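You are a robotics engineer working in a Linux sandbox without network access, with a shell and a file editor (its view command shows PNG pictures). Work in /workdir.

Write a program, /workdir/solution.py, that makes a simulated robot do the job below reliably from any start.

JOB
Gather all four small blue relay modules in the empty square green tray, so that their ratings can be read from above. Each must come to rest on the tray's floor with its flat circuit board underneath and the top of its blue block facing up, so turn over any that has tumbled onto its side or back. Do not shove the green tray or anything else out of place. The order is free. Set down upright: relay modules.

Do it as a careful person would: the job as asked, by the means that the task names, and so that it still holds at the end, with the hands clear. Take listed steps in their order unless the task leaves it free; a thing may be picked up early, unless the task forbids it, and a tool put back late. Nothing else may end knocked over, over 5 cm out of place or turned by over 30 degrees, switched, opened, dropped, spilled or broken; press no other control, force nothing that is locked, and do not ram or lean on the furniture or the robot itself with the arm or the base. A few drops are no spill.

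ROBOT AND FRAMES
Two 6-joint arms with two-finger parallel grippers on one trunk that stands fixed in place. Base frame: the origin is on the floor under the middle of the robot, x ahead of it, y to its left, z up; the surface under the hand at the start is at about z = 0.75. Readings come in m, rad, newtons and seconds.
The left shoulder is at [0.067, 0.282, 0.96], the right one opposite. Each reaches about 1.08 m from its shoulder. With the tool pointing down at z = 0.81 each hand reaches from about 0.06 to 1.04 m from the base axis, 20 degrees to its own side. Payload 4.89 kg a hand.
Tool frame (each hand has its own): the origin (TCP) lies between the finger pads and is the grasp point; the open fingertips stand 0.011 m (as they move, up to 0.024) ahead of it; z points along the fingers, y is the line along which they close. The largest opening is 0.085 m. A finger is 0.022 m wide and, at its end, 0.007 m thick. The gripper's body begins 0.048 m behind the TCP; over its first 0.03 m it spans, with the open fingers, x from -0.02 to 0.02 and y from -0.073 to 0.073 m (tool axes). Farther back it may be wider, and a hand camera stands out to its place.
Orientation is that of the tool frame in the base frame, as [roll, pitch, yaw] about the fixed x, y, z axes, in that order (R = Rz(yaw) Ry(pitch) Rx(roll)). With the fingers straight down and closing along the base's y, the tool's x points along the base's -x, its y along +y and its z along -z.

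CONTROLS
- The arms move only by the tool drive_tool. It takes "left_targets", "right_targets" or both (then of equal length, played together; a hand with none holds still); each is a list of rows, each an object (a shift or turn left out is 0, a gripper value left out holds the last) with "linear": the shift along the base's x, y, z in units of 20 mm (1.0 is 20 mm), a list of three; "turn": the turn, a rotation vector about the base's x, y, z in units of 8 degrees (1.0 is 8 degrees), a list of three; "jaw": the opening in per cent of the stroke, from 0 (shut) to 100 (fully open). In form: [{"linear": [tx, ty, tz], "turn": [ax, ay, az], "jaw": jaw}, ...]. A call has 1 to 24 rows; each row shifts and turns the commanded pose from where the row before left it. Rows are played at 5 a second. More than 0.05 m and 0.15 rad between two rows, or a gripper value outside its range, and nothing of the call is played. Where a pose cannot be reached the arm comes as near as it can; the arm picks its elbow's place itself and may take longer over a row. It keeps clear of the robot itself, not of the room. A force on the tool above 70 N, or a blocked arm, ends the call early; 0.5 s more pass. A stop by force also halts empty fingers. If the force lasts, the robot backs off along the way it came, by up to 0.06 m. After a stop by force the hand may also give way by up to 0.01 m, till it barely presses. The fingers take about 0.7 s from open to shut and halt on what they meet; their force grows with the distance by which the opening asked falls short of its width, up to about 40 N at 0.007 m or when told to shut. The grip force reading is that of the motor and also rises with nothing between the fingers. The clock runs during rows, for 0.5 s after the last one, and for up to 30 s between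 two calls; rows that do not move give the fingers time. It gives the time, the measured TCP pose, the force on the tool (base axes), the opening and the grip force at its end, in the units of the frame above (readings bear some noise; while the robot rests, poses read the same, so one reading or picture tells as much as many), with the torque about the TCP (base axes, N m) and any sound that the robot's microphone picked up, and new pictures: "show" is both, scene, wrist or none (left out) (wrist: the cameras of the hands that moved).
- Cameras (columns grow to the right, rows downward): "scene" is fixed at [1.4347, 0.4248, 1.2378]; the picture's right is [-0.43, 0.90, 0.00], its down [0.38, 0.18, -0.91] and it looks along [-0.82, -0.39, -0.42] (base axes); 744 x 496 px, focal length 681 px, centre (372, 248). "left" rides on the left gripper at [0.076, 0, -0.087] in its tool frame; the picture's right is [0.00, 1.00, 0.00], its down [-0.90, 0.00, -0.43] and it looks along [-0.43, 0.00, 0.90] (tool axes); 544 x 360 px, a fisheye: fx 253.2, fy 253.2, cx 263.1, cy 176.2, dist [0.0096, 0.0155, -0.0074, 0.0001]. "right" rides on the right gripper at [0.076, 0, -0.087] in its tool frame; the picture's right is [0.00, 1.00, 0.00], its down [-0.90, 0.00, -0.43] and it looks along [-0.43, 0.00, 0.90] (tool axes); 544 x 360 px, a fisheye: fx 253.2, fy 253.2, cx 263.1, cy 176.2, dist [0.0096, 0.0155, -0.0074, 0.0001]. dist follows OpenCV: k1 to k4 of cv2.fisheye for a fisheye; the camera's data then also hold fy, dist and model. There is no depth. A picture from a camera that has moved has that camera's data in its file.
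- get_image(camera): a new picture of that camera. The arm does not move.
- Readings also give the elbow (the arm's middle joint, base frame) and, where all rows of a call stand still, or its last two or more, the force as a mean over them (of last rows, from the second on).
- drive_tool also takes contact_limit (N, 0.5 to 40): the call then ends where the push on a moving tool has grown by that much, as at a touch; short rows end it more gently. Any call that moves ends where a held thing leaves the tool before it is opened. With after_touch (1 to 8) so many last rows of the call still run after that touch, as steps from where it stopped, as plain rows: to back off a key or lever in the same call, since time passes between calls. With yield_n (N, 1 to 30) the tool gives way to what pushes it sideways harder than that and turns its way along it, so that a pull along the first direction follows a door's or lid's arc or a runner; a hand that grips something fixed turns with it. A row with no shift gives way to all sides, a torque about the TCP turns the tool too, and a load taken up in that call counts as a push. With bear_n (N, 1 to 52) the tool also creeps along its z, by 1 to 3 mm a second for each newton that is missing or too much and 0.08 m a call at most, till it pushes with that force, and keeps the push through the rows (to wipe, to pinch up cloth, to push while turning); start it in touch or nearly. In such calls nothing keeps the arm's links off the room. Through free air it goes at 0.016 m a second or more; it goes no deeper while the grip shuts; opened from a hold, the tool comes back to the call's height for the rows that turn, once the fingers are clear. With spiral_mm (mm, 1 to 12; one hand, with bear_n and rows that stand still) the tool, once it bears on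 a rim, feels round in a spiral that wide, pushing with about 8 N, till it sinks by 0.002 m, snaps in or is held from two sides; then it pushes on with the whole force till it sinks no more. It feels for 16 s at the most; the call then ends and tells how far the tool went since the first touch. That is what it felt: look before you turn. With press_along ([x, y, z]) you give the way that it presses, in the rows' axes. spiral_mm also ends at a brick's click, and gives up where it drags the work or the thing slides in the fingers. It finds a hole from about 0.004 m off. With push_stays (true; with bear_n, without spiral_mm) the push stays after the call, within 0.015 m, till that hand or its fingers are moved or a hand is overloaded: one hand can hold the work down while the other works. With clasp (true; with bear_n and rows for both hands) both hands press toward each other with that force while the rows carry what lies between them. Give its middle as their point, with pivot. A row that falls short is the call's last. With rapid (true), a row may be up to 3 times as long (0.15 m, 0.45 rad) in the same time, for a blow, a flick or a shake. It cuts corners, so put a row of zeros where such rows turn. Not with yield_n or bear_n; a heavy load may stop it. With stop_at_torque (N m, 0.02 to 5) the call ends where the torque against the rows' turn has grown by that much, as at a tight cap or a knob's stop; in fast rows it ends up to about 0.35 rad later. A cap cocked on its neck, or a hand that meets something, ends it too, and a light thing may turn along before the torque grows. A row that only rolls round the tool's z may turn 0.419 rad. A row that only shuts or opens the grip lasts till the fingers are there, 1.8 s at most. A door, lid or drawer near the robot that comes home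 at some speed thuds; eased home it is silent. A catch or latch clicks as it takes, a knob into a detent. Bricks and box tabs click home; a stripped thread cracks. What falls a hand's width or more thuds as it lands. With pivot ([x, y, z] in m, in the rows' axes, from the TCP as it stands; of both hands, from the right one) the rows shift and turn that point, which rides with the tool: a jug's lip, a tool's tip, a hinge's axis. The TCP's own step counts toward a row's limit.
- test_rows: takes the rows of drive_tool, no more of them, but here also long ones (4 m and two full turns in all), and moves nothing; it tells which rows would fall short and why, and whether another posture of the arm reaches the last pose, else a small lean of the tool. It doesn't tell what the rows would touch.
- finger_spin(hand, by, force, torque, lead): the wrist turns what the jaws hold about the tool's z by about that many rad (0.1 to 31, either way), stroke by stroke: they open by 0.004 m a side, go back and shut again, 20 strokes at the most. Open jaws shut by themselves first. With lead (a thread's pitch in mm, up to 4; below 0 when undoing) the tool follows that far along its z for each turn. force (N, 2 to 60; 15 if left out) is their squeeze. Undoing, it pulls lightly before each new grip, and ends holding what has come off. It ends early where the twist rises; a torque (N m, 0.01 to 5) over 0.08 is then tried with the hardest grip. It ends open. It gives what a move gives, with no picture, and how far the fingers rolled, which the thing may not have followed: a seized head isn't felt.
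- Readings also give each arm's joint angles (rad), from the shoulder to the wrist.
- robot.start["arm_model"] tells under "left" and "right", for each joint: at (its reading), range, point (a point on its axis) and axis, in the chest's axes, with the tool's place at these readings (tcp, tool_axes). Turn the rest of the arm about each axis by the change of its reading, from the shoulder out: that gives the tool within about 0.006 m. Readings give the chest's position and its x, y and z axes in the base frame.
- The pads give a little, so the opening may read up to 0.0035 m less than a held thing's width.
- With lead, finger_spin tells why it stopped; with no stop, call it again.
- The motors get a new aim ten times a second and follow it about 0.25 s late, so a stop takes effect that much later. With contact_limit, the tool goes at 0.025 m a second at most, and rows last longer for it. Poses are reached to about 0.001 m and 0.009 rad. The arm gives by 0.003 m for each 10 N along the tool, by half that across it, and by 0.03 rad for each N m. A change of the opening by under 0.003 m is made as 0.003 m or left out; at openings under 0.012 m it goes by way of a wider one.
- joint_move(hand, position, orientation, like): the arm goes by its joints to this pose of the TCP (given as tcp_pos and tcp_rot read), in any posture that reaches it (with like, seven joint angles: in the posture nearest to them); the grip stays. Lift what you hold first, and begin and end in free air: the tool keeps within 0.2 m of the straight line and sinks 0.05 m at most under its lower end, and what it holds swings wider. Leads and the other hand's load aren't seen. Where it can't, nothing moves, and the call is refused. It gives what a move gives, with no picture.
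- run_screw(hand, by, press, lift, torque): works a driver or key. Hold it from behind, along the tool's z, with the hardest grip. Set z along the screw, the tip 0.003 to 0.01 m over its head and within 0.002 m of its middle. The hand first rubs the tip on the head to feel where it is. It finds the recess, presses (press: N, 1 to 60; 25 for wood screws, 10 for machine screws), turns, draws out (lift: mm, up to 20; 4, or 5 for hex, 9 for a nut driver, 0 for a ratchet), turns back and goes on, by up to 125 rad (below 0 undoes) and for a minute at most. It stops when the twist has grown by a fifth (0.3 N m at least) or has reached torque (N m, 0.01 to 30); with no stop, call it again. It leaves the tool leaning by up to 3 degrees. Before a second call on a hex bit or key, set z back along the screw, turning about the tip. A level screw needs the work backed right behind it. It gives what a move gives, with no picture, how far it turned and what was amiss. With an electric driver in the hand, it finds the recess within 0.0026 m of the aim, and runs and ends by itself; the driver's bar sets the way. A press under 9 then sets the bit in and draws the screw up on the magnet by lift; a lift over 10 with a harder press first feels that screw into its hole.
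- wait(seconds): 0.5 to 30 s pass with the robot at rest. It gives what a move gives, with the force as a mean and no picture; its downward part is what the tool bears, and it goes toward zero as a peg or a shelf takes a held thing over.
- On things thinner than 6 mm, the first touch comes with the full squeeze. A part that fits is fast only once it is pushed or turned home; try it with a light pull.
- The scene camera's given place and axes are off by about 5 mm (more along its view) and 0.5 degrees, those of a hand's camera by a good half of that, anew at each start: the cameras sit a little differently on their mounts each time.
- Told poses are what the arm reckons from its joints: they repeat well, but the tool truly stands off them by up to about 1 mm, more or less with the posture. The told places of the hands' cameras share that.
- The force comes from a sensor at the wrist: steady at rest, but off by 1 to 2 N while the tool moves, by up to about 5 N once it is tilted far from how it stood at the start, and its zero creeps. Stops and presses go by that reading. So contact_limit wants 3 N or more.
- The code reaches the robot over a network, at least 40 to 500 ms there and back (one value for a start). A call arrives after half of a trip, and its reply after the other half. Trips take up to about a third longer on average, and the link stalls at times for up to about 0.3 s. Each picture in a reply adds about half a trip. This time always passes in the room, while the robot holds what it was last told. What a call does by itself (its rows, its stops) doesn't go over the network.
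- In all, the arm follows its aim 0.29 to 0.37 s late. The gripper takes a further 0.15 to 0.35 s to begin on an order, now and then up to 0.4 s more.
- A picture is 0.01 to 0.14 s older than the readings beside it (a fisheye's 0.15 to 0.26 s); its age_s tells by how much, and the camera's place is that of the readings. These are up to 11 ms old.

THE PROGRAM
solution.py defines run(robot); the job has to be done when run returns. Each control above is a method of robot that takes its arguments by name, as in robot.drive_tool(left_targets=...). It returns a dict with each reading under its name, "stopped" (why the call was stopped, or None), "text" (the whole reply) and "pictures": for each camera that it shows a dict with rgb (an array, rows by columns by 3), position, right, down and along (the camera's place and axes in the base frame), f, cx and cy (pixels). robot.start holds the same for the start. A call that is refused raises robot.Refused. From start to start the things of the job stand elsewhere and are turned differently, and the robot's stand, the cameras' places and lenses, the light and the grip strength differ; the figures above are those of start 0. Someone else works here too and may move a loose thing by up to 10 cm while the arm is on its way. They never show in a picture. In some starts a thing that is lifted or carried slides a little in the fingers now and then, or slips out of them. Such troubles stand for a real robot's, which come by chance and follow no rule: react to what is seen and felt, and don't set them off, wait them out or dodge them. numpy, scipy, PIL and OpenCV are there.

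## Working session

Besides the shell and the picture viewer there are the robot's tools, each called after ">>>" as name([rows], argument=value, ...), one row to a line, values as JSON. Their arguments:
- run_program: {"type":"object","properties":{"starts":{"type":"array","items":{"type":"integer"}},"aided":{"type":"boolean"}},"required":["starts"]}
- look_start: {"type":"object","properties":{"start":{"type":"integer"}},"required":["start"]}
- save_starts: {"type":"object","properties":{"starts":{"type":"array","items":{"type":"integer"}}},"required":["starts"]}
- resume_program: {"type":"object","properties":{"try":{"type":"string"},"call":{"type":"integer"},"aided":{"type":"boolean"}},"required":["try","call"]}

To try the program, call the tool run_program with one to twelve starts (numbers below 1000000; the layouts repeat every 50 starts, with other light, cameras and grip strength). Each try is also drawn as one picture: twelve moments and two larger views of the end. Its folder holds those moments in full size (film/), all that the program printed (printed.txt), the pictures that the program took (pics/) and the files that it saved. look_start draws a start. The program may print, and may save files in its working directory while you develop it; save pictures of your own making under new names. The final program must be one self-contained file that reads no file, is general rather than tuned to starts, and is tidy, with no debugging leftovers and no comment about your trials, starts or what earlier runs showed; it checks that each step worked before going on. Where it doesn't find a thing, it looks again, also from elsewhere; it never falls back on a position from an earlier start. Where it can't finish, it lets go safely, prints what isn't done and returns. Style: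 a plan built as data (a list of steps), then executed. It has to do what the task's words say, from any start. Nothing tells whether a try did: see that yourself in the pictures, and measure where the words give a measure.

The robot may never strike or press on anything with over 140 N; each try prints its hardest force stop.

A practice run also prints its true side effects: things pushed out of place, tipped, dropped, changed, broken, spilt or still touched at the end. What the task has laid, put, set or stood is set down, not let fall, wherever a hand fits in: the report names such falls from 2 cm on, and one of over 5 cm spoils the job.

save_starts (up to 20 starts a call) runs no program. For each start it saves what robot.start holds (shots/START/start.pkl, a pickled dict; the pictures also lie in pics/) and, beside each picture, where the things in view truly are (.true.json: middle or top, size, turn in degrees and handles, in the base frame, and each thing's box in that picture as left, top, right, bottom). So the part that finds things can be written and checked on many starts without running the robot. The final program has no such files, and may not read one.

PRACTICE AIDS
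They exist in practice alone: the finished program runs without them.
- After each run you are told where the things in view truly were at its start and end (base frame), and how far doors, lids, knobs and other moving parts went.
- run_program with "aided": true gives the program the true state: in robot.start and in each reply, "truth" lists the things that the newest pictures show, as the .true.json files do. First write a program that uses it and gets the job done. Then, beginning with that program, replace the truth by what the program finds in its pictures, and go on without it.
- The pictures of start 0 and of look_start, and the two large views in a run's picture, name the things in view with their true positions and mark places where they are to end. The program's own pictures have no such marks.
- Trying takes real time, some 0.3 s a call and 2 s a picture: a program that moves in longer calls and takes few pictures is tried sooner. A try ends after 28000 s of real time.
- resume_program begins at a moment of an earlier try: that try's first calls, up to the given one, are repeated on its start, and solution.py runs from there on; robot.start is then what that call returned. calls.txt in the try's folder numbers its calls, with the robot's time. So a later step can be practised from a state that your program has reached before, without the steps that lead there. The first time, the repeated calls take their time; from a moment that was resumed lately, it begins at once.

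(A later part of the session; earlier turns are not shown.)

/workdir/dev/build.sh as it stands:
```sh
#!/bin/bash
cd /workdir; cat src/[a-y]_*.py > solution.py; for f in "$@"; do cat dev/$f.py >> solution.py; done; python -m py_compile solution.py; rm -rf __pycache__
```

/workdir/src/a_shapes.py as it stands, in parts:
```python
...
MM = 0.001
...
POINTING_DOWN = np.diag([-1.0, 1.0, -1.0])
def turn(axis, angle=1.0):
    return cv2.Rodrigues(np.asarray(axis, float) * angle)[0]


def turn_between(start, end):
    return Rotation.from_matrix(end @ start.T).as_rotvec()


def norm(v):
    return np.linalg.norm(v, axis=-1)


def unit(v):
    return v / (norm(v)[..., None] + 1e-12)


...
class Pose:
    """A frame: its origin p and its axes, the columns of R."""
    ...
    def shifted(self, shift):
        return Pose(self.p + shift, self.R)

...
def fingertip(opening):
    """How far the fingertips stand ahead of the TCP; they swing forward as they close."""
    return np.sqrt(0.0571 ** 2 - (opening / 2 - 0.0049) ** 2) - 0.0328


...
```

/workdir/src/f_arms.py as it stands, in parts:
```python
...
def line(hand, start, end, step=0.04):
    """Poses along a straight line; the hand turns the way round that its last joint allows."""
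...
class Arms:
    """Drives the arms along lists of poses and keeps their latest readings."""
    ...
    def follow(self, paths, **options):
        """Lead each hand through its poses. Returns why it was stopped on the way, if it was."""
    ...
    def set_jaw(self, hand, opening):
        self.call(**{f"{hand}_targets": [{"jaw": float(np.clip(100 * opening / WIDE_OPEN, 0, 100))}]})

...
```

```bash
cd /workdir; cat dev/env.py dev/desc.py dev/trace.py dev/rec.py dev/drop.py dev/sub.py dev/calls.py dev/moved.py; cat runs/008_start66/notes.txt | cut -c1-220 | head -150
```

```text
import glob,sys,time
for _f in sorted(glob.glob('/workdir/src/[a-y]_*.py')): exec(compile(open(_f).read(),_f,'exec'))
from data import *
np.set_printoptions(precision=4,suppress=True,linewidth=170)
def mkview(p,hand,rd):
    tool=Pose(np.array(rd[hand+'_tcp_pos']),Rotation.from_euler('xyz',rd[hand+'_tcp_rot']).as_matrix())
    return View(p,hand,tool,rd[hand+'_gripper_width'])
def views(s):
    P,tr=load(s); V=[]
    for p in P:
        v=mkview(p,p['hand'],p['reading']); v.tag=p['tag']; V.append(v)
    return V,tr
def oldviews(run):
    V=[]
    for r in pickle.load(open(f'/workdir/runs/{run}/log.pkl','rb')):
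        if r['cam']!='scene':
            v=mkview(r['pictures'][r['cam']],r['cam'],r['last']); v.tag=r['tag']; v.truth=r['truth']; V.append(v)
    return V
def tpose(t):
    R=turn(Z,np.radians(t['yaw']))
    if t['tilt']>45: R=turn(Z,np.radians(t['yaw']+180))@turn(Y,np.radians(-t['tilt']))
    return Pose(np.array(t['centre']),R)
def wire(im,proj,boxes,k,off=(0,0),col=(255,255,0),cam=None):
    for b in boxes:
        uv=(proj(b)-off+0.5)*k-0.5
        for f in FACES:
            if cam is not None and (b[f].mean(0)-b.mean(0))@(cam-b[f].mean(0))<0: continue
            cv2.polylines(im,[(uv[f]*16).round().astype(np.int32)],True,col,1,cv2.LINE_AA,4)
def crop(v,c,r=40,k=4,pose=None,boxes=None):
    u=v.project(np.array(c)).round().astype(int)-r
    im=np.pad(v.rgb*np.where(v.visible,1,0.6)[...,None],((300,300),(300,300),(0,0)))[u[1]+300:u[1]+300+2*r,u[0]+300:u[0]+300+2*r].astype(np.uint8)
    im=cv2.resize(im,None,fx=k,fy=k,interpolation=cv2.INTER_CUBIC)
    if pose is not None: wire(im,v.project,pose(MODULE if boxes is None else boxes),k,u,cam=v.camera.p)
    return im
def cviews(s):
    V,tr=views(s)
    for h in HANDS:
        off=mount_offset([v for v in V if v.hand==h and v.tag=='survey'])
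        for v in V:
            if v.hand==h: v.mount(off)
    return V,tr
def hmap(P,lo=(0.2,-0.6),hi=(1.25,0.6),cell=0.002):
    H=np.full((int((hi[0]-lo[0])/cell),int((hi[1]-lo[1])/cell)),-1.)
    ij=((P[:,:2]-lo)/cell).astype(int); ok=(ij>=0).all(1)&(ij<H.shape).all(1)
    np.maximum.at(H,tuple(ij[ok].T),P[ok,2]-TABLE)
    return hcol(H)
def hcol(H):
    im=cv2.applyColorMap((np.sqrt(np.clip(H/0.18,0,1))*255).astype(np.uint8),cv2.COLORMAP_TURBO)[...,::-1].copy()
    im[H<0.004]=(190,190,190); im[H<-0.5]=255
    return im
def rlog(run): return pickle.load(open(glob.glob(f'/workdir/runs/{run}')[-1]+'/log.pkl','rb'))
def rviews(run,nsurvey=42):
    V=[];tr={}
    for i,(n,k,r) in enumerate(rlog(run)):
        if 'left_tcp_pos' in r: last=r
        for t in r.get('truth') or []: tr[(t['name'],tuple(t.get('centre',t.get('top'))))]=t
        if n=='get_image':
            v=mkview(r['pictures'][k['camera']],k['camera'],last); v.call=i; v.truth=r.get('truth'); V.append(v)
    for h in HANDS:
        off=mount_offset([v for v in V[:nsurvey] if v.hand==h])
        for v in V:
            if v.hand==h: v.mount(off)
    return V,list(tr.values())
exec(open('/workdir/dev/desc.py').read())
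__all__=[n for n in dir() if not n.startswith('__')]
def looks(V):
    out=[];i=42
    while i+3<len(V):
        W=V[i:i+4]
        if all(v.hand==W[0].hand for v in W) and all(b.call-a.call==3 for a,b in zip(W,W[1:])): out.append(W); i+=4
        else: i+=1
    return out
def tmods(W):
    return list({tuple(t['centre']):t for v in W for t in v.truth if t['name']=='relay module'}.values())
__all__=[n for n in dir() if not n.startswith('__')]
def _p(pose): return '(%.4f %.4f %.4f yawY %.1f tilt %.0f)'%(*pose.p,np.degrees(np.arctan2(-pose.R[0,1],pose.R[1,1])),tilt(pose.R))
def _mv(m,tray):
    if not m or not m.grip: return 'no move'
    g=m.grip; a=m.module@g.tool; b=m.goal@g.tool; tip=g.tool(fingertip(g.width)*Z)*1000
    gap=lambda t,mod:(t.p[2]-pad_reach(g.width,t.R[2])-underside(mod))*1000
    return '%s cost %.2f %s grip %.2f ax %d w %.1f op %.1f tip %s lean %.0f/%.0f camz %.2f gaps %.1f/%.1f str %.3f/%.3f -> %s'%(_p(m.module),m.cost,m.hand,g.cost,abs(g.tool.R[:,1]).argmax(),g.width*1000,g.opening*1000,tip.round(1),180-tilt(a.R),180-tilt(b.R),a.R[2,0],gap(a,m.module),gap(b,m.goal),posture_at(m.hand,a).stretch,posture_at(m.hand,b).stretch,_p(tray.inverse()@m.goal) if norm(m.goal.p-tray.p)<0.06 else _p(m.goal))

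# ---- development trace
def _L(s): _LOG.append('%4d %5.0f %s'%(len(_R.log)-1,_R.t,s))
def _truth(pose):
    for n,k,r in _R.log[::-1]:
        if r.get('truth'):
            ts=[t for t in r['truth'] if t['name']=='relay module']
            if not ts: return ''
            t=min(ts,key=lambda t:norm(pose.p-t['centre']))
            return ' err %s yaw %.0f tilt %.0f'%(((pose.p-t['centre'])*1000).round(1),t['yaw'],t['tilt'])
    return ''
def _wrap(name,fmt):
    f=globals()[name]
    def g(*a,**k):
        r=f(*a,**k); _L('   '+name+' '+fmt(r,*a,**k)); return r
    globals()[name]=g
_wrap('module_at',lambda r,*a:'none' if r[0] is None else '%s m %.2f'%(_p(r[0]),r[1])+_truth(r[0]))
_wrap('track',lambda r,v,sh,p,*a:'%s d %s %.1fdeg m %.2f'%('tray' if sh is TRAY else 'mod',((r[0].p-p.p)*1000).round(1),np.degrees(norm(turn_between(p.R,r[0].R))),r[1])+(' '+_p(r[0]) if sh is TRAY else _truth(r[0])))
_wrap('mount_offset',lambda r,*a:str((r*1000).round(1)))
_nm=Bench.next_move
def _nm2(s):
    m=_nm(s); _L('MOVE '+_mv(m,s.tray)); return m
Bench.next_move=_nm2
def _step(name):
    f=getattr(Job,name)
    def g(s,*a):
        try: f(s,*a)
        except Setback as e: _L('!! %s: %s'%(name,e)); raise
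        if a: _L('%s %s tcp %s w %.1f F %s %s'%(name,a[0],s.arms.tool(a[0]).p.round(4),s.arms.opening(a[0])*1000,s.arms.reply[a[0]+'_contact_force'],'stop' if s.arms.reply['stopped'] else ''))
        if name in('survey','inspect'):
            b=s.bench
            if b.tray: _pickle.dump((b.obstacles.astype(np.float32),np.packbits(b.bare),[(m.p,m.R) for m in b.modules],(b.tray.p,b.tray.R)),open('world%d.pkl'%(len(_R.log)-1),'wb'))
    setattr(Job,name,g)
for _n in ('survey','inspect','centre_over_module','lower','close','draw_out','carry','centre_over_goal','set_down','release'): _step(_n)
_fd=Job.feel_to
def _fd2(s,h,g,step):
    d=s.arms.aims[h].p[2]-g.p[2]; r=_fd(s,h,g,step)
    if d>0.002: _L('   feel %.1f -> %.1f'%(d*1000,r*1000))
    return r
Job.feel_to=_fd2
_np=Job.next_plan
_LIMIT=900
def _np2(s):
    if _R.t>_LIMIT: _L('time limit'); return []
    return _np(s)
Job.next_plan=_np2


# ---- development recorder
import pickle as _pickle, time as _time, traceback as _tb
_LOG = []
class _Rec:
    def __init__(s, r): s.r = r; s.start = r.start; s.Refused = r.Refused; s.log = [('start', {}, _plain(r.start))]; s.t = 0
    def __getattr__(s, n):
        f = getattr(s.r, n)
        def g(**k):
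            rep = f(**k); s.log.append((n, k, _plain(rep))); s.t = rep.get('time_s', s.t); return rep
        return g
def _plain(r):
    r = dict(r); r['pictures'] = {c: dict(p) for c, p in (r.get('pictures') or {}).items()}; return r
_real_run = run
def run(robot):
    global _R
    _R = _Rec(robot); t = _time.process_time()
    try: _real_run(_R)
    finally:
        _pickle.dump(_R.log, open('log.pkl', 'wb'))
        open('notes.txt', 'w').write('\n'.join(_LOG) + '\ncpu %.0f\n' % (_time.process_time() - t))

# ---- development: let modules fall over the tray
_drops=[]; _cg=Job.centre_over_goal; _LIMIT=1100; MAX_SURVEYS=2
def _cg2(s,h,goal):
    b=s.bench; n=sum(b.in_tray(m.p) for m in b.modules)
    if b.in_tray(goal.p) and n>=1 and _drops.count(n)<(1 if n<3 else 3):
        _drops.append(n); rng=np.random.default_rng(int(_R.t*1000))
        tgt=[m for m in b.modules if b.in_tray(m.p)][rng.integers(n)].p
        p=np.r_[0.75*tgt[:2]+0.25*b.tray.p[:2]+rng.normal(0,0.008,2),TABLE+0.055]
        a=s.arms.aims[h]; r=posture_at(h,a).roll(a.R)
        R=turn(Z,np.sign(r)*rng.uniform(0,1.2))@(a@s.held[h]).R
        s.go(h,a.shifted(0.02*Z)); s.go(h,Pose(p,R)@s.held[h].inverse())
        s.arms.set_jaw(h,s.arms.opening(h)+0.015); _L('DROP %d'%n); s.go(h,s.arms.aims[h].shifted(0.03*Z))
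        s.doubts.append((h,p)); del s.held[h]; raise Setback('test drop')
    _cg(s,h,goal)
Job.centre_over_goal=_cg2
def sub(f,a,b):
    f='/workdir/src/'+f
    import glob
    f=glob.glob(f+'*')[0]
    s=open(f).read(); assert s.count(a)==1,(f,a,s.count(a)); open(f,'w').write(s.replace(a,b))
from env import *
def show(run,a,b):
    L=rlog(run)
    for i in range(a,b+1):
        n,k,r=L[i]
        if n=='wait': continue
        s='%d %s '%(i,n[:5])
        hs=[h for h in HANDS if h+'_targets' in k]
        for h in hs:
            rows=k[h+'_targets']
            s+='%s n%d lin %s rot %s jaw %s %s'%(h,len(rows),(sum(np.array(x.get('linear',[0,0,0])) for x in rows)*20).round(0),(sum(np.array(x.get('turn',[0,0,0])) for x in rows)*8).round(0),rows[0].get('jaw'),k.get('contact_limit',''))
            s+=' -> t %.1f %s w %.1f gf %.1f F %s %s'%(r['time_s'],r[h+'_tcp_pos'],r[h+'_gripper_width']*1000,r[h+'_gripper_force'],r[h+'_contact_force'],r['stopped'] or '')
            s+=' '.join(l for l in r['text'].split('\n') if 'sound' in l or 'heard' in l)
        if n=='get_image': s+=str([(t['centre'],t['yaw'],t['tilt']) for t in r.get('truth') or [] if t['name']=='relay module'])
        print(s)
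if __name__=='__main__':
    for r in sys.argv[2:]: show(sys.argv[1],*map(int,r.split('-'))); print()
from env import *
for run in sys.argv[1:]:
    L=rlog(run); seen={}
    for i,(n,k,r) in enumerate(L):
        for t in r.get('truth') or []:
            if t['name']=='relay module': continue
            c=np.array(t.get('centre',t.get('top'))); s=seen.setdefault(t['name'],[])
            if not any(norm(c-c0)<0.0025 and abs((t.get('yaw',0)-y+180)%360-180)<4 for c0,y in s):
                s.append((c,t.get('yaw',0)))
                if i>84 or 'clip' in t['name']: print(run,i,t['name'],c,t.get('yaw'),t.get('tilt'),t.get('size'))
    if len(sys.argv)==2: print({k:[tuple(map(float,c)) for c,y in v] for k,v in seen.items()})
  84    60    mount_offset [ 2.   3.4 -3.2]
  84    60    mount_offset [ 4.4 -0.9 -4.4]
  84    60    track tray d [0.6 0.8 0. ] 0.0deg m 0.99 (0.6289 0.1774 0.7500 yawY 45.0 tilt 0)
  84    60    module_at (0.8062 -0.2121 0.7615 yawY -51.1 tilt 0) m 0.83 err [ 0.2 -0.1 -0.5] yaw -51 tilt 0
  84    60    module_at (0.5439 0.2143 0.7587 yawY 111.8 tilt 0) m 0.96 err [-0.1  0.3 -0.3] yaw 112 tilt 0
  84    60    module_at (0.6264 0.0595 0.7587 yawY 32.5 tilt 0) m 0.94 err [ 0.4  0.5 -0.3] yaw 33 tilt 0
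  84    60    module_at (0.5708 0.0455 0.7581 yawY 41.1 tilt 94) m 0.91 err [-0.2 -0.5  0.1] yaw -139 tilt 94
  84    60 MOVE (0.5439 0.2143 0.7587 yawY 111.8 tilt 0) cost 0.57 left grip 0.02 ax 0 w 15.0 op 30.0 tip [ 0.   3.  -2.5] lean 0/0 camz 0.00 gaps 6.2/6.2 str 0.411/0.482 -> (-0.0180 -0.0222 0.0107 yawY 180.0 tilt 0)
 101   111    module_at (0.5441 0.2142 0.7587 yawY 111.6 tilt 0) m 0.97 err [ 0.1  0.2 -0.3] yaw 112 tilt 0
 101   111 inspect left tcp [0.5897 0.1471 0.8896] w 85.0 F [-0.6, 0.6, -0.1] 
 101   111 MOVE (0.5441 0.2142 0.7587 yawY 111.6 tilt 0) cost 0.57 left grip 0.02 ax 0 w 15.0 op 30.0 tip [ 0.   3.  -2.5] lean 0/0 camz 0.00 gaps 6.2/6.2 str 0.411/0.482 -> (-0.0180 -0.0222 0.0107 yawY 180.0 tilt 0)
 105   129    feel 5.0 -> 0.1
 107   130    track mod d [3.  1.3 0. ] 3.1deg m 0.00 err [-40.9 -26.5  -0.3] yaw 112 tilt 0
 107   130 !! centre_over_module: the module is no longer where it was
 123   145    module_at none
 123   145    module_at (0.5878 0.2431 0.7587 yawY 111.6 tilt 0) m 0.95 err [-0.2  1.1 -0.3] yaw 112 tilt 0
 123   145 inspect left tcp [0.4983 0.2809 0.8901] w 84.7 F [0.1, 0.4, 0.0] 
 123   145 MOVE (0.6264 0.0595 0.7587 yawY 32.5 tilt 0) cost 0.65 left grip 0.02 ax 0 w 15.0 op 30.0 tip [ 0.   3.  -2.5] lean 0/0 camz 0.00 gaps 6.2/6.2 str 0.559/0.482 -> (-0.0180 -0.0222 0.0107 yawY 180.0 tilt 0)
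 135   167    module_at (0.6269 0.0603 0.7587 yawY 32.4 tilt 0) m 0.96 err [ 0.9  1.3 -0.3] yaw 33 tilt 0
 135   167 inspect left tcp [0.5965 0.1351 0.9151] w 84.7 F [0.0, 0.4, 0.4] 
 135   167 MOVE (0.6269 0.0603 0.7587 yawY 32.4 tilt 0) cost 0.65 left grip 0.02 ax 0 w 15.0 op 30.0 tip [ 0.   3.  -2.5] lean 0/0 camz 0.00 gaps 6.2/6.2 str 0.559/0.482 -> (-0.0180 -0.0222 0.0107 yawY 180.0 tilt 0)
 139   186    feel 5.0 -> 0.1
 141   187    track mod d [-0.3 -0.3  0. ] 0.1deg m 0.96 err [ 0.6  1.1 -0.3] yaw 33 tilt 0
 142   188 centre_over_module left tcp [0.6248 0.0623 0.8075] w 30.3 F [-0.2, 0.2, 0.2] 
 143   191    feel 28.0 -> 0.1
 143   191 lower left tcp [0.6252 0.0621 0.7803] w 30.3 F [-0.1, 0.1, 0.0] 
 144   192 close left tcp [0.6253 0.0621 0.7803] w 15.2 F [0.0, 0.2, 0.3] 
 144   192 draw_out left tcp [0.6253 0.0621 0.7803] w 15.2 F [0.0, 0.2, 0.3] 
 148   199 !! carry: the module slipped out of the fingers
 162   212    track tray d [-0.5 -1.9  0. ] 0.4deg m 0.91 (0.6299 0.1781 0.7500 yawY 45.4 tilt 0)
 162   212    module_at (0.6595 0.1902 0.7607 yawY -112.1 tilt 180) m 0.90 err [ 0.5  1.2 -0.3] yaw 68 tilt 180
 162   212 inspect left tcp [0.5862 0.2462 0.8904] w 85.0 F [0.1, 0.5, 0.3] 
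 174   225    track tray d [-0.2 -1.8  0. ] 0.4deg m 0.99 (0.6299 0.1782 0.7500 yawY 45.4 tilt 0)
 174   225    module_at (0.6596 0.1904 0.7605 yawY -112.1 tilt 180) m 0.91 err [ 0.6  1.4 -0.5] yaw 68 tilt 180
 174   225 inspect left tcp [0.5863 0.2474 0.8892] w 85.0 F [0.3, -0.1, 0.0] 
 174   225 MOVE (0.5878 0.2431 0.7587 yawY 111.6 tilt 0) cost 2.00 left grip 0.98 ax 0 w 15.0 op 22.0 tip [ 0.  6. -4.] lean 0/0 camz 0.00 gaps 4.7/4.7 str 0.440/0.481 -> (-0.0180 -0.0222 0.0107 yawY 180.0 tilt 0)
 186   249    module_at (0.5878 0.2431 0.7587 yawY 111.8 tilt 0) m 0.96 err [-0.2  1.1 -0.3] yaw 112 tilt 0
 186   249 inspect left tcp [0.5377 0.3074 0.8898] w 85.0 F [0.2, 0.3, -0.1] 
 186   249 MOVE (0.5878 0.2431 0.7587 yawY 111.8 tilt 0) cost 2.31 left grip 1.23 ax 0 w 15.0 op 22.0 tip [ 0.  9. -4.] lean 0/0 camz 0.00 gaps 4.7/4.7 str 0.437/0.486 -> (-0.0180 -0.0222 0.0107 yawY -0.0 tilt 0)
 190   271    feel 7.0 -> -0.1
 192   272    track mod d [0.3 0.  0. ] 0.1deg m 0.95 err [ 0.1  1.1 -0.3] yaw 112 tilt 0
 192   272 centre_over_module left tcp [0.5795 0.2399 0.8067] w 21.5 F [0.1, 0.3, 0.3] 
 193   275    feel 28.0 -> 0.2
 193   275 lower left tcp [0.5796 0.2398 0.7793] w 21.5 F [0.2, 0.5, 0.4] 
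 194   277 close left tcp [0.5796 0.2398 0.7793] w 15.2 F [0.0, 0.4, 1.0] 
 195   279 draw_out left tcp [0.5717 0.2589 0.7823] w 15.2 F [-0.1, 0.0, 0.3] 
 200   288    feel 10.1 -> 0.1
 200   288 carry left tcp [0.6078 0.1809 0.8092] w 15.2 F [-0.2, -0.2, 0.1] 
 202   289    track tray d [-0.8 -0.4  0. ] 0.0deg m 0.98 (0.6291 0.1778 0.7500 yawY -44.6 tilt 0)
 203   290 centre_over_goal left tcp [0.6067 0.1805 0.809 ] w 15.2 F [0.0, -0.3, 0.4] 
 205   296    feel 35.0 -> 7.3
 205   296 set_down left tcp [0.6069 0.1809 0.7813] w 15.2 F [0.1, 0.3, 0.6] 
 206   298 release left tcp [0.6069 0.1808 0.7813] w 21.1 F [0.3, 0.4, 0.2] 
 221   312    track tray d [1.6 3.3 0. ] 0.3deg m 0.99 (0.6294 0.1778 0.7500 yawY 45.3 tilt 0)
 221   312    module_at (0.6588 0.1896 0.7606 yawY -112.2 tilt 180) m 0.94 err [-0.2  0.6 -0.4] yaw 68 tilt 180
 221   312    module_at (0.6009 0.1758 0.7605 yawY -44.3 tilt 0) m 0.94 err [-0.1  0.8 -0.5] yaw -45 tilt 0
 221   312 inspect left tcp [0.6728 0.1098 0.8896] w 85.0 F [-0.5, 0.2, 0.1] 
 221   312 MOVE (0.8062 -0.2121 0.7615 yawY -51.1 tilt 0) cost 3.41 right grip 1.43 ax 0 w 15.0 op 30.0 tip [ 0.  -7.5 -4. ] lean 0/0 camz 0.00 gaps 4.7/4.7 str 0.659/0.687 -> (0.0180 -0.0222 0.0107 yawY -0.0 tilt 0)
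 239   352    module_at (0.8060 -0.2121 0.7618 yawY -51.1 tilt 0) m 0.87 err [-0.  -0.1 -0.2] yaw -51 tilt 0
 239   352 inspect right tcp [ 0.7452 -0.1578  0.8898] w 85.0 F [0.5, 0.1, 0.9] 
 239   352 MOVE (0.8060 -0.2121 0.7618 yawY -51.1 tilt 0) cost 3.41 right grip 1.43 ax 0 w 15.0 op 30.0 tip [ 0.  -7.5 -4. ] lean 0/0 camz 0.00 gaps 4.7/4.7 str 0.659/0.687 -> (0.0180 -0.0222 0.0107 yawY -0.0 tilt 0)
 243   373    feel 42.5 -> -0.1
 245   374    track mod d [-0.6  1.   0. ] 0.4deg m 0.82 err [-0.7  0.9 -0.2] yaw -51 tilt 0
 246   375 centre_over_module right tcp [ 0.7999 -0.2161  0.8096] w 30.3 F [0.3, -0.1, 1.0] 
 247   378    feel 28.0 -> 0.1
 247   378 lower right tcp [ 0.8    -0.2158  0.7822] w 30.3 F [0.2, -0.2, 1.5] 
 248   379 close right tcp [ 0.8    -0.2158  0.7823] w 15.2 F [0.3, -0.1, 1.6] 
 249   381 draw_out right tcp [ 0.7842 -0.2283  0.7847] w 15.2 F [0.7, 0.3, 0.4] 
 254   391    feel 10.3 -> -0.0
 254   391 carry right tcp [0.621  0.1444 0.8089] w 15.2 F [0.2, 0.2, 0.8] 
 256   392    track tray d [0.1 0.3 0. ] 0.0deg m 0.97 (0.6295 0.1782 0.7500 yawY -44.7 tilt 0)
 256   392 centre_over_goal right tcp [0.621  0.1443 0.8089] w 15.2 F [0.2, 0.3, 0.6] 
 258   397    feel 35.0 -> 13.4
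 258   397 set_down right tcp [0.6213 0.1444 0.7873] w 15.2 F [0.4, -0.3, 0.9] 
 259   399 release right tcp [0.6214 0.1445 0.7873] w 21.5 F [0.4, 0.0, 1.1] 
 274   414    track tray d [ 0.  -2.2  0. ] 0.3deg m 0.98 (0.6308 0.1772 0.7500 yawY 45.3 tilt 0)
 274   414    module_at (0.6603 0.1892 0.7609 yawY -112.2 tilt 180) m 0.92 err [ 1.3  0.2 -0.1] yaw 68 tilt 180
 274   414    module_at (0.6022 0.1755 0.7606 yawY -45.0 tilt 0) m 0.94 err [ 1.2  0.5 -0.4] yaw -45 tilt 0
 274   414    module_at (0.6265 0.1489 0.7604 yawY -45.3 tilt 0) m 0.95 err [ 0.5 -0.1 -0.6] yaw -45 tilt 0
 274   414 inspect right tcp [0.5494 0.1921 0.8901] w 85.0 F [0.6, 0.1, 0.6] 
 274   414 MOVE (0.5708 0.0455 0.7581 yawY 41.1 tilt 94) cost 15.72 left grip 5.26 ax 1 w 30.3 op 45.3 tip [ 4.3 -2.7 -0.7] lean 57/37 camz 0.84 gaps 3.2/1.3 str 0.517/0.225 -> (0.4800 0.1600 0.7587 yawY 150.0 tilt 0)
 293   453    module_at (0.5711 0.0469 0.7581 yawY 40.8 tilt 94) m 0.93 err [0.1 0.9 0.1] yaw -139 tilt 94
 293   453 inspect left tcp [0.5451 0.1226 0.8899] w 85.0 F [0.0, 0.0, 0.2] 
 293   453 MOVE (0.5711 0.0469 0.7581 yawY 40.8 tilt 94) cost 15.72 left grip 5.26 ax 1 w 30.3 op 45.3 tip [ 4.3 -2.7 -0.7] lean 57/37 camz 0.84 gaps 3.2/1.3 str 0.515/0.225 -> (0.4800 0.1600 0.7587 yawY 150.0 tilt 0)
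 298   475    feel 29.7 -> 0.1
 300   476    track mod d [0.3 0.4 0. ] 0.1deg m 0.89 err [0.3 1.3 0.1] yaw -139 tilt 94
 301   477 centre_over_module left tcp [0.5587 0.0326 0.8034] w 45.1 F [1.3, 1.5, 0.3] 
 302   480    feel 28.0 -> 0.1
 302   480 lower left tcp [0.5584 0.0326 0.7755] w 45.1 F [1.4, 1.7, 0.1] 
 303   481 close left tcp [0.5583 0.0326 0.7755] w 30.7 F [1.4, 1.7, 0.5] 
 303   481 draw_out left tcp [0.5583 0.0326 0.7755] w 30.7 F [1.4, 1.7, 0.5] 
 306   488 carry left tcp [0.4656 0.1718 0.805 ] w 30.7 F [0.8, 0.6, 0.1] 
 306   488 centre_over_goal left tcp [0.4656 0.1718 0.805 ] w 30.7 F [0.8, 0.6, 0.1] 
 308   494    feel 35.0 -> 6.6
 308   494 set_down left tcp [0.4657 0.1718 0.7764] w 30.7 F [0.8, 0.9, 0.8] 
 309   495 release left tcp [0.4657 0.1719 0.7764] w 36.6 F [0.8, 0.7, 0.3] 
 326   513    module_at (0.4796 0.1608 0.7587 yawY 148.7 tilt 0) m 0.97 err [-0.4  0.8 -0.3] yaw 149 tilt 0
 326   513 inspect left tcp [0.5165 0.087  0.8902] w 85.0 F [-0.3, 0.1, -0.2] 
 326   513 MOVE (0.6603 0.1892 0.7609 yawY -112.2 tilt 180) cost 41.15 left grip 3.22 ax 1 w 39.0 op 46.0 tip [-1.7  0.   1.1] lean 33/53 camz -0.54 gaps 1.2/0.9 str 0.543/0.418 -> (0.6900 0.2950 0.7581 yawY -60.0 tilt 9
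 331   535    feel 7.4 -> 0.1
 333   536    track mod d [-1.   1.1  0. ] 0.1deg m 0.94 err [ 0.3  1.3 -0.1] yaw 68 tilt 180
 334   537 centre_over_module left tcp [0.6544 0.1766 0.8069] w 46.2 F [0.8, 1.0, -0.2] 
 335   540    feel 28.0 -> 7.5
 336   541 !! lower: the fingers met something before they were around the module
 351   555    track tray d [-1.9 -0.7  0. ] 0.3deg m 0.99 (0.6301 0.1777 0.7500 yawY 45.3 tilt 0)
 351   555    module_at (0.6596 0.1898 0.7607 yawY -112.1 tilt 180) m 0.89 err [-0.4  0.8 -0.3] yaw 68 tilt 180
 351   555    module_at (0.6016 0.1764 0.7587 yawY -44.5 tilt 0) m 0.92 err [-0.4  1.4 -2.3] yaw -45 tilt 0
 351   555    module_at (0.6260 0.1498 0.7587 yawY -44.5 tilt 0) m 0.93 err [-0.   0.8 -2.3] yaw -45 tilt 0
 351   555 inspect left tcp [0.5881 0.2465 0.9397] w 85.0 F [0.1, -0.1, -0.2] 
 351   555 MOVE (0.6596 0.1898 0.7607 yawY -112.1 tilt 180) cost 41.78 left grip 4.20 ax 1 w 39.0 op 46.0 tip [ 0.8  0.  -2.3] lean 48/38 camz 0.74 gaps 2.5/0.7 str 0.555/0.433 -> (0.6900 0.2950 0.7581 yawY -60.0 tilt 94
 357   583    feel 6.4 -> 0.1
 359   584    track mod d [0.3 0.3 0. ] 0.0deg m 0.90 err [-0.1  1.2 -0.3] yaw 68 tilt 180
 359   584 centre_over_module left tcp [0.6541 0.1753 0.8064] w 46.2 F [0.8, 1.1, 0.1] 
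 360   588    feel 28.0 -> 6.7
 361   589 !! lower: the fingers met something before they were around the module
 375   602    track tray d [1.  3.2 0. ] 0.1deg m 0.99 (0.6299 0.1776 0.7500 yawY 45.1 tilt 0)
 375   602    module_at (0.6593 0.1894 0.7607 yawY -112.6 tilt 180) m 0.92 err [-0.7  0.4 -0.3] yaw 68 tilt 180
 375   602    module_at (0.6014 0.1757 0.7603 yawY -44.5 tilt 0) m 0.92 err [-0.6  0.7 -0.7] yaw -45 tilt 0
 375   602    module_at (0.6256 0.1492 0.7603 yawY -44.7 tilt 0) m 0.92 err [-0.4  1.2 -0.7] yaw -45 tilt 0
 375   602 inspect left tcp [0.673  0.1092 0.9372] w 85.0 F [-0.3, 0.0, -0.4] 
 375   602 MOVE (0.6593 0.1894 0.7607 yawY -112.6 tilt 180) cost 43.30 left grip 3.05 ax 1 w 39.0 op 54.0 tip [3.5 0.  1.1] lean 33/53 camz -0.54 gaps 1.2/2.7 str 0.555/0.417 -> (0.6900 0.2950 0.7581 yawY 120.0 tilt 94)
 381   631    feel 124.3 -> -0.2
 383   632    track mod d [ 0.  -0.1  0. ] 0.7deg m 0.72 err [-0.6  0.3 -0.3] yaw 68 tilt 180
 384   633 centre_over_module left tcp [0.6657 0.2042 0.8061] w 54.4 F [-0.6, 0.0, 0.7] 
 385   635    feel 28.0 -> 11.0
 386   637 !! lower: the fingers met something before they were around the module
 402   651    track tray d [0.7 3.1 0. ] 0.1deg m 0.99 (0.6296 0.1774 0.7500 yawY 45.1 tilt 0)
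 402   651    module_at (0.6595 0.1900 0.7614 yawY -112.2 tilt 171) m 0.94 err [-0.5  2.   0.4] yaw 68 tilt 180
 402   651    module_at (0.6012 0.1756 0.7606 yawY -44.8 tilt 0) m 0.92 err [-0.8  0.6 -0.4] yaw -45 tilt 0
 402   651    module_at (0.6253 0.1491 0.7607 yawY -45.1 tilt 0) m 0.94 err [-0.7  1.1 -0.3] yaw -45 tilt 0
 402   651 inspect left tcp [0.6728 0.1088 0.9357] w 85.0 F [-0.4, -0.2, -0.1] 
 402   651 MOVE (0.6595 0.1900 0.7614 yawY -112.2 tilt 171) cost 40.66 left grip 1.78 ax 1 w 39.0 op 54.0 tip [1.3 0.  1.8] lean 33/43 camz 0.55 gaps 1.3/1.6 str 0.549/0.427 -> (0.6900 0.2950 0.7581 yawY 120.0 tilt 94)
 408   680    feel 123.8 -> -0.2
 410   682    track mod d [0.2 0.2 0. ] 0.1deg m 0.93 err [-0.3  2.2  0.4] yaw 68 tilt 180
 410   682 centre_over_module left tcp [0.6645 0.2033 0.806 ] w 54.4 F [-0.5, -0.4, 0.6] 
 411   684    feel 28.0 -> 11.0
 412   686 !! lower: the fingers met something before they were around the module
 427   700    track tray d [-2.1 -0.7  0. ] 0.0deg m 0.99 (0.6300 0.1773 0.7500 yawY 45.0 tilt 0)
 427   700    module_at (0.6595 0.1893 0.7609 yawY -112.3 tilt 180) m 0.89 err [ 0.5  1.3 -0.1] yaw 68 tilt 180
 427   700    module_at (0.6016 0.1759 0.7602 yawY -45.2 tilt 0) m 0.93 err [ 0.6  0.9 -0.8] yaw -45 tilt 0
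 427   700    module_at (0.6258 0.1495 0.7587 yawY -44.7 tilt 0) m 0.94 err [ 0.8  1.5 -2.3] yaw -45 tilt 0
 427   700 inspect left tcp [0.587  0.2464 0.9376] w 85.0 F [-0.2, 0.0, 0.2] 
 427   700 MOVE (0.6595 0.1893 0.7609 yawY -112.3 tilt 180) cost 42.15 left grip 3.22 ax 1 w 39.0 op 46.0 tip [-1.7  0.   1.1] lean 33/53 camz -0.54 gaps 1.2/0.9 str 0.542/0.418 -> (0.6900 0.2950 0.7581 yawY -60.0 tilt 9
 432   718    feel 7.3 -> 0.2
 434   719    track mod d [-0.2 -0.   0. ] 0.2deg m 0.95 err [ 0.4  1.3 -0.1] yaw 68 tilt 180
 435   720 centre_over_module left tcp [0.6545 0.1758 0.8071] w 46.2 F [0.5, 0.8, 0.2] 
 436   723    feel 28.0 -> 7.5
 437   725 !! lower: the fingers met something before they were around the module
 453   739    track tray d [-1.3 -1.1  0. ] 0.1deg m 0.98 (0.6303 0.1770 0.7500 yawY 45.1 tilt 0)
 453   739    module_at (0.6599 0.1889 0.7612 yawY -112.4 tilt 180) m 0.88 err [-0.1  0.9  0.2] yaw 68 tilt 180
```

```bash
cd /workdir; ls runs/008_start66 runs/008_start66/film; cat runs/008_start66/printed.txt | cut -c1-200 | head -40
```

```text
runs/008_start66:
calls.txt
film
film.png
log.pkl
notes.txt
pics
printed.txt
solution.py
world101.pkl
world123.pkl
world135.pkl
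world162.pkl
world174.pkl
world186.pkl
world221.pkl
world239.pkl
world274.pkl
world293.pkl
world326.pkl
world351.pkl
world375.pkl
world402.pkl
world427.pkl
world453.pkl
world478.pkl
world501.pkl
world528.pkl
world84.pkl

runs/008_start66/film:
00_0s.png
01_22s.png
02_44s.png
03_108s.png
04_144s.png
05_191s.png
06_266s.png
07_334s.png
08_430s.png
09_573s.png
10_752s.png
11_922s.png
centre_over_module: the module is no longer where it was
carry: the module slipped out of the fingers
lower: the fingers met something before they were around the module
lower: the fingers met something before they were around the module
lower: the fingers met something before they were around the module
lower: the fingers met something before they were around the module
lower: the fingers met something before they were around the module
lower: the fingers met something before they were around the module
lower: the fingers met something before they were around the module
lower: the fingers met something before they were around the module
lower: the fingers met something before they were around the module
Not done: 2 of the relay modules aren't upright in the tray; 0 weren't found.
```

View /workdir/runs/008_start66/film.png

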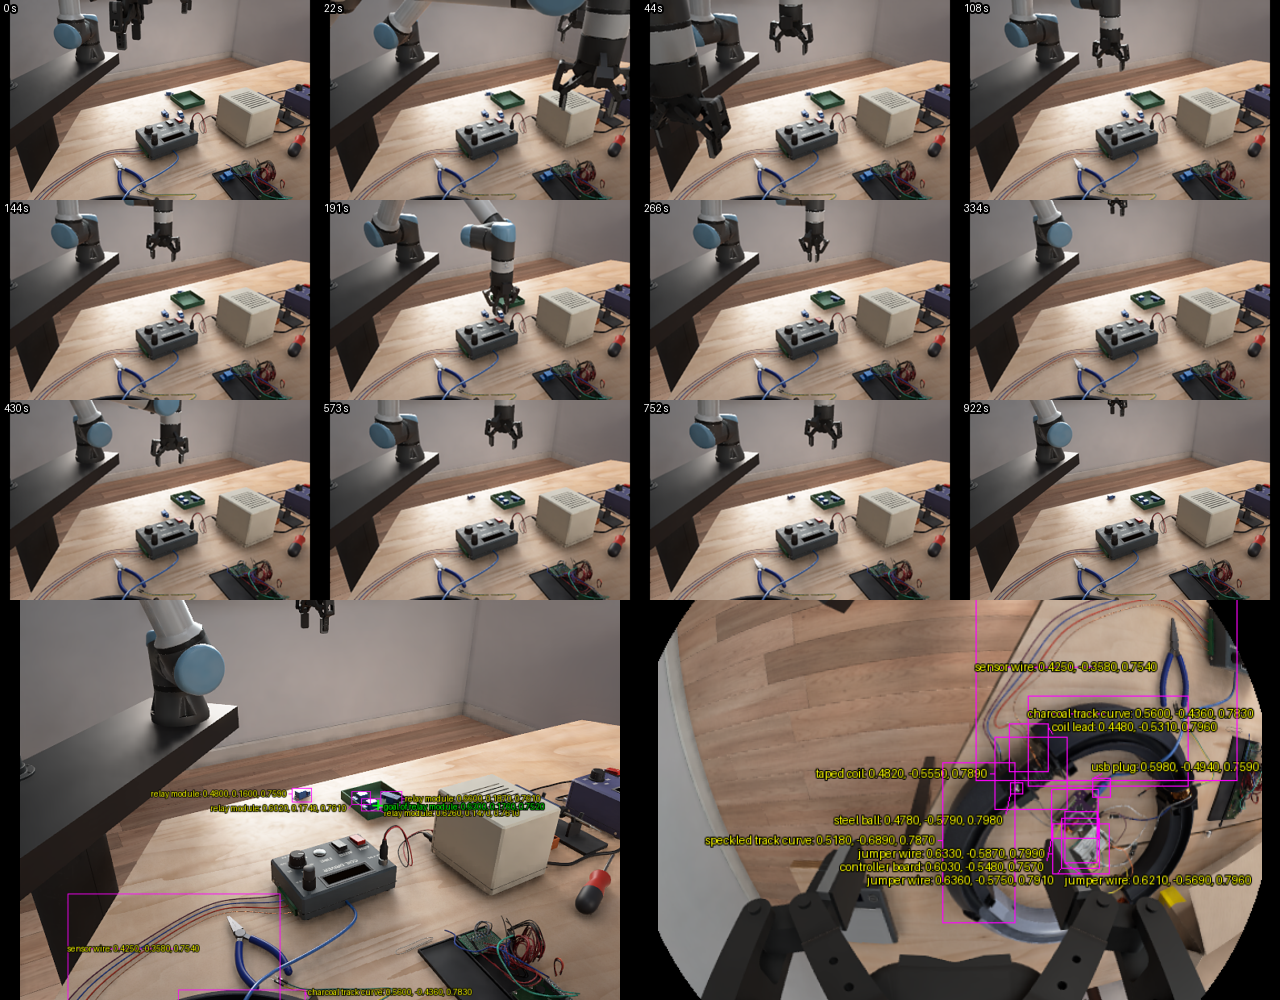

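```bash
cd /workdir/dev; OMP_NUM_THREADS=1 python moved.py 008_start0 008_start15 008_start51 008_start59 008_start64 008_start66 2>&1 | cut -c1-200 | head -30
cat > s_drag.py <<'EOF'

def run(robot):
    arms=Arms(robot); h='left'
    def go(t,step=0.04,**o):
        s=arms.follow({h:line(h,arms.aims[h],t,step)},**o); r=arms.reply
        print('t %.1f'%r['time_s'],r[h+'_tcp_pos'],r[h+'_contact_force'],s)
    def tr():
        r=robot.get_image(camera='scene')
        print([(t['name'][:5],t['centre'],t['yaw'],t['tilt']) for t in r['truth'] if t['name'] in('relay module','pin tray')])
    a=arms.aims[h]; arms.set_jaw(h,0); tr()
    R=min((turn(Z,np.pi/4+k*np.pi/2)@POINTING_DOWN for k in (1,3)),key=lambda R:norm(turn_between(R,a.R)))
    d=-unit(np.array([1.,1,0]))
    p=np.array([0.659,0.189,0.769+fingertip(0)])
    go(Pose(p+0.06*Z,R)); go(Pose(p+0.01*Z,R)); go(Pose(p-0.005*Z,R),1.5*MM,contact_limit=3); tr()
    go(arms.aims[h].shifted(0.016*d),2*MM,bear_n=3); tr()
    go(arms.aims[h].shifted(0.03*Z)); tr()
    # upright one, sideways
    p=np.array([0.6016,0.1756,0.769+fingertip(0)]); d=unit(np.array([-1.,1,0])); R=turn(Z,np.pi/2)@R
    go(Pose(p+0.03*Z,R)); go(Pose(p+0.01*Z,R)); go(Pose(p-0.005*Z,R),1.5*MM,contact_limit=3); tr()
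    go(arms.aims[h].shifted(0.012*d),2*MM,bear_n=3); tr()
    go(arms.aims[h].shifted(0.03*Z)); tr()
EOF
./build.sh s_drag
```

```text
008_start0 29 paper clip [ 0.791 -0.237  0.75 ] -135.0 0 [0.061, 0.008, 0.001]
008_start0 85 spare steel ball [0.955 0.092 0.759] -135.0 0 [0.014, 0.014, 0.014]
008_start0 85 ball tray [0.955 0.071 0.76 ] -135.0 0 [0.066, 0.066, 0.02]
008_start0 88 soldering station power switch [1.085 0.27  0.786] None None None
008_start0 88 soldering station heater switch [1.106 0.254 0.829] None None None
008_start0 88 speckled track curve [ 0.554 -0.724  0.787] -135.0 0 [0.108, 0.252, 0.074]
008_start0 97 soldering station [1.102 0.206 0.787] -135.0 0 [0.11, 0.132, 0.075]
008_start0 97 soldering iron rest [1.011 0.127 0.775] -135.0 0 [0.06, 0.15, 0.051]
008_start0 134 jumper pin [ 0.616 -0.599  0.77 ] 5.0 90 [0.003, 0.013, 0.004]
008_start0 134 jumper pin [ 0.616 -0.603  0.77 ] 5.0 90 [0.004, 0.013, 0.004]
008_start0 196 cross-head screwdriver [ 1.046 -0.034  0.764] 67.0 15 [0.175, 0.03, 0.03]
008_start0 211 relay tray [ 0.908 -0.277  0.78 ] -47.0 0 [0.214, 0.141, 0.059]
008_start0 212 relay tray [ 0.91  -0.274  0.78 ] -50.0 0 [0.214, 0.141, 0.059]
008_start0 241 controller board [ 0.639 -0.583  0.757] 5.0 90 [0.053, 0.015, 0.073]
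008_start0 242 jumper wire [ 0.669 -0.622  0.799] None None None
008_start0 326 jumper wire [ 0.672 -0.61   0.791] None None None
008_start15 13 paper clip [ 0.756 -0.202  0.75 ] -135.0 0 [0.061, 0.008, 0.001]
008_start15 85 small steel ball [0.94  0.106 0.757] -135.0 0 [0.01, 0.01, 0.01]
008_start15 92 jumper pin [ 0.582 -0.583  0.769] 5.0 90 [0.005, 0.013, 0.004]
008_start15 92 jumper pin [ 0.581 -0.568  0.77 ] 5.0 90 [0.004, 0.013, 0.004]
008_start15 92 jumper pin [ 0.582 -0.577  0.769] 5.0 90 [0.004, 0.014, 0.005]
008_start15 92 jumper pin [ 0.581 -0.563  0.77 ] 5.0 90 [0.003, 0.013, 0.004]
008_start15 161 relay tray [ 0.886 -0.233  0.786] -55.0 4 [0.214, 0.141, 0.059]
008_start15 162 relay tray [ 0.885 -0.231  0.78 ] -56.0 0 [0.214, 0.141, 0.059]
008_start15 190 jumper wire [ 0.662 -0.597  0.79 ] None None None
008_start51 29 paper clip [ 0.826 -0.272  0.75 ] -135.0 0 [0.061, 0.008, 0.001]
008_start51 85 brass ball [0.969 0.036 0.759] -135.0 0 [0.014, 0.014, 0.014]
008_start51 85 spare steel ball [0.99  0.057 0.759] -135.0 0 [0.014, 0.014, 0.014]
008_start51 88 soldering iron cord [1.051 0.257 0.757] None None None
008_start51 93 sensor wire [ 0.617 -0.646  0.792] None None None
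```

>>> resume_program(try="008_start66", call=325, aided=true)

```text
start 66: the program crashed; ended at 515 s after 2 calls; force stops 0; side effects: relay tipped; picture: runs/009_start66/film.png
truly, at the start (base frame, m): relay module middle [0.806, -0.212, 0.762], turned -51.0 degrees; pin tray top [0.629, 0.177, 0.752], turned -135.0 degrees; relay module middle [0.571, 0.046, 0.758], turned -139.0 degrees; relay module middle [0.626, 0.059, 0.759], turned 33.0 degrees; relay module middle [0.544, 0.214, 0.759], turned 112.0 degrees; fuse carrier middle [0.602, -0.177, 0.813], turned -135.0 degrees; pulse dial middle [0.569, -0.13, 0.805], turned to -60.0 degrees (shut -120.0, open 120.0); fire button middle [0.593, -0.093, 0.797], slid to -0.0 (shut 0.0, open 0.002); auto switch middle [0.617, -0.068, 0.8], turned to 8.0 degrees (shut 8.0, open -8.0); driver power plug middle [0.691, -0.091, 0.817], turned -135.0 degrees; coil driver middle [0.619, -0.11, 0.781], turned -135.0 degrees; arm switch middle [0.641, -0.044, 0.8], turned to 8.0 degrees (shut 8.0, open -8.0); pliers handle middle [0.572, -0.268, 0.755], turned to 0.0 degrees (shut 0.0, open 30.0); usb cable middle [0.625, -0.319, 0.782]; long-nose pliers middle [0.54, -0.28, 0.755], turned 139.0 degrees; pin tray middle [0.629, 0.177, 0.76], turned -135.0 degrees
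truly, at the end (base frame, m): relay module middle [0.626, 0.149, 0.761], turned -45.0 degrees; pin tray top [0.63, 0.177, 0.752], turned -135.0 degrees; relay module middle [0.48, 0.16, 0.759], turned 149.0 degrees; relay module middle [0.659, 0.189, 0.761], turned 68.0 degrees; relay module middle [0.601, 0.175, 0.761], turned -45.0 degrees; pin tray middle [0.63, 0.177, 0.76], turned -135.0 degrees; arm switch middle [0.641, -0.044, 0.8], turned to 8.0 degrees (shut 8.0, open -8.0); auto switch middle [0.617, -0.068, 0.8], turned to 8.0 degrees (shut 8.0, open -8.0); fire button middle [0.593, -0.093, 0.797], slid to -0.0 (shut 0.0, open 0.002); pulse dial middle [0.569, -0.13, 0.805], turned to -60.0 degrees (shut -120.0, open 120.0); steel ball middle [0.478, -0.579, 0.798], turned -135.0 degrees; power lead middle [0.713, -0.022, 0.788]; power lead middle [0.719, -0.013, 0.786]; coil driver middle [0.619, -0.11, 0.781], turned -135.0 degrees; taped coil middle [0.482, -0.555, 0.789], turned -98.0 degrees; driver power plug middle [0.691, -0.091, 0.817], turned -135.0 degrees
truly, parts that move: pulse dial turns from -120 (shut) to 120 (open) degrees: -60 at the start, -60 to -60 on the way, -60 at the end; fire button slides from 0 (shut) to 2 (open) mm: -0 at the start, -0 to -0 on the way, -0 at the end; auto switch turns from 8 (shut) to -8 (open) degrees: 8 at the start, 8 to 8 on the way, 8 at the end; arm switch turns from 8 (shut) to -8 (open) degrees: 8 at the start, 8 to 8 on the way, 8 at the end; pliers handle turns from 0 (shut) to 30 (open) degrees: 0 at the start, 0 to 0 on the way, 0 at the end; volts dial turns from -120 (shut) to 120 (open) degrees: 0 at the start, 0 to 0 on the way, 0 at the end; front long box flap turns from 0 (shut) to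 190 (open) degrees: 229 at the start, 229 to 229 on the way, 229 at the end; heat dial turns from -120 (shut) to 120 (open) degrees: -60 at the start, -60 to -60 on the way, -60 at the end
Traceback (most recent call last):
  File "solution.py", line 1370, in run
    a=arms.aims[h]; arms.set_jaw(h,0); tr()
                                       ~~^^
  File "solution.py", line 1369, in tr
    print([(t['name'][:5],t['centre'],t['yaw'],t['tilt']) for t in r['truth'] if t['name'] in('relay module','pin tray')])
                          ~^^^^^^^^^^
KeyError: 'centre'
```

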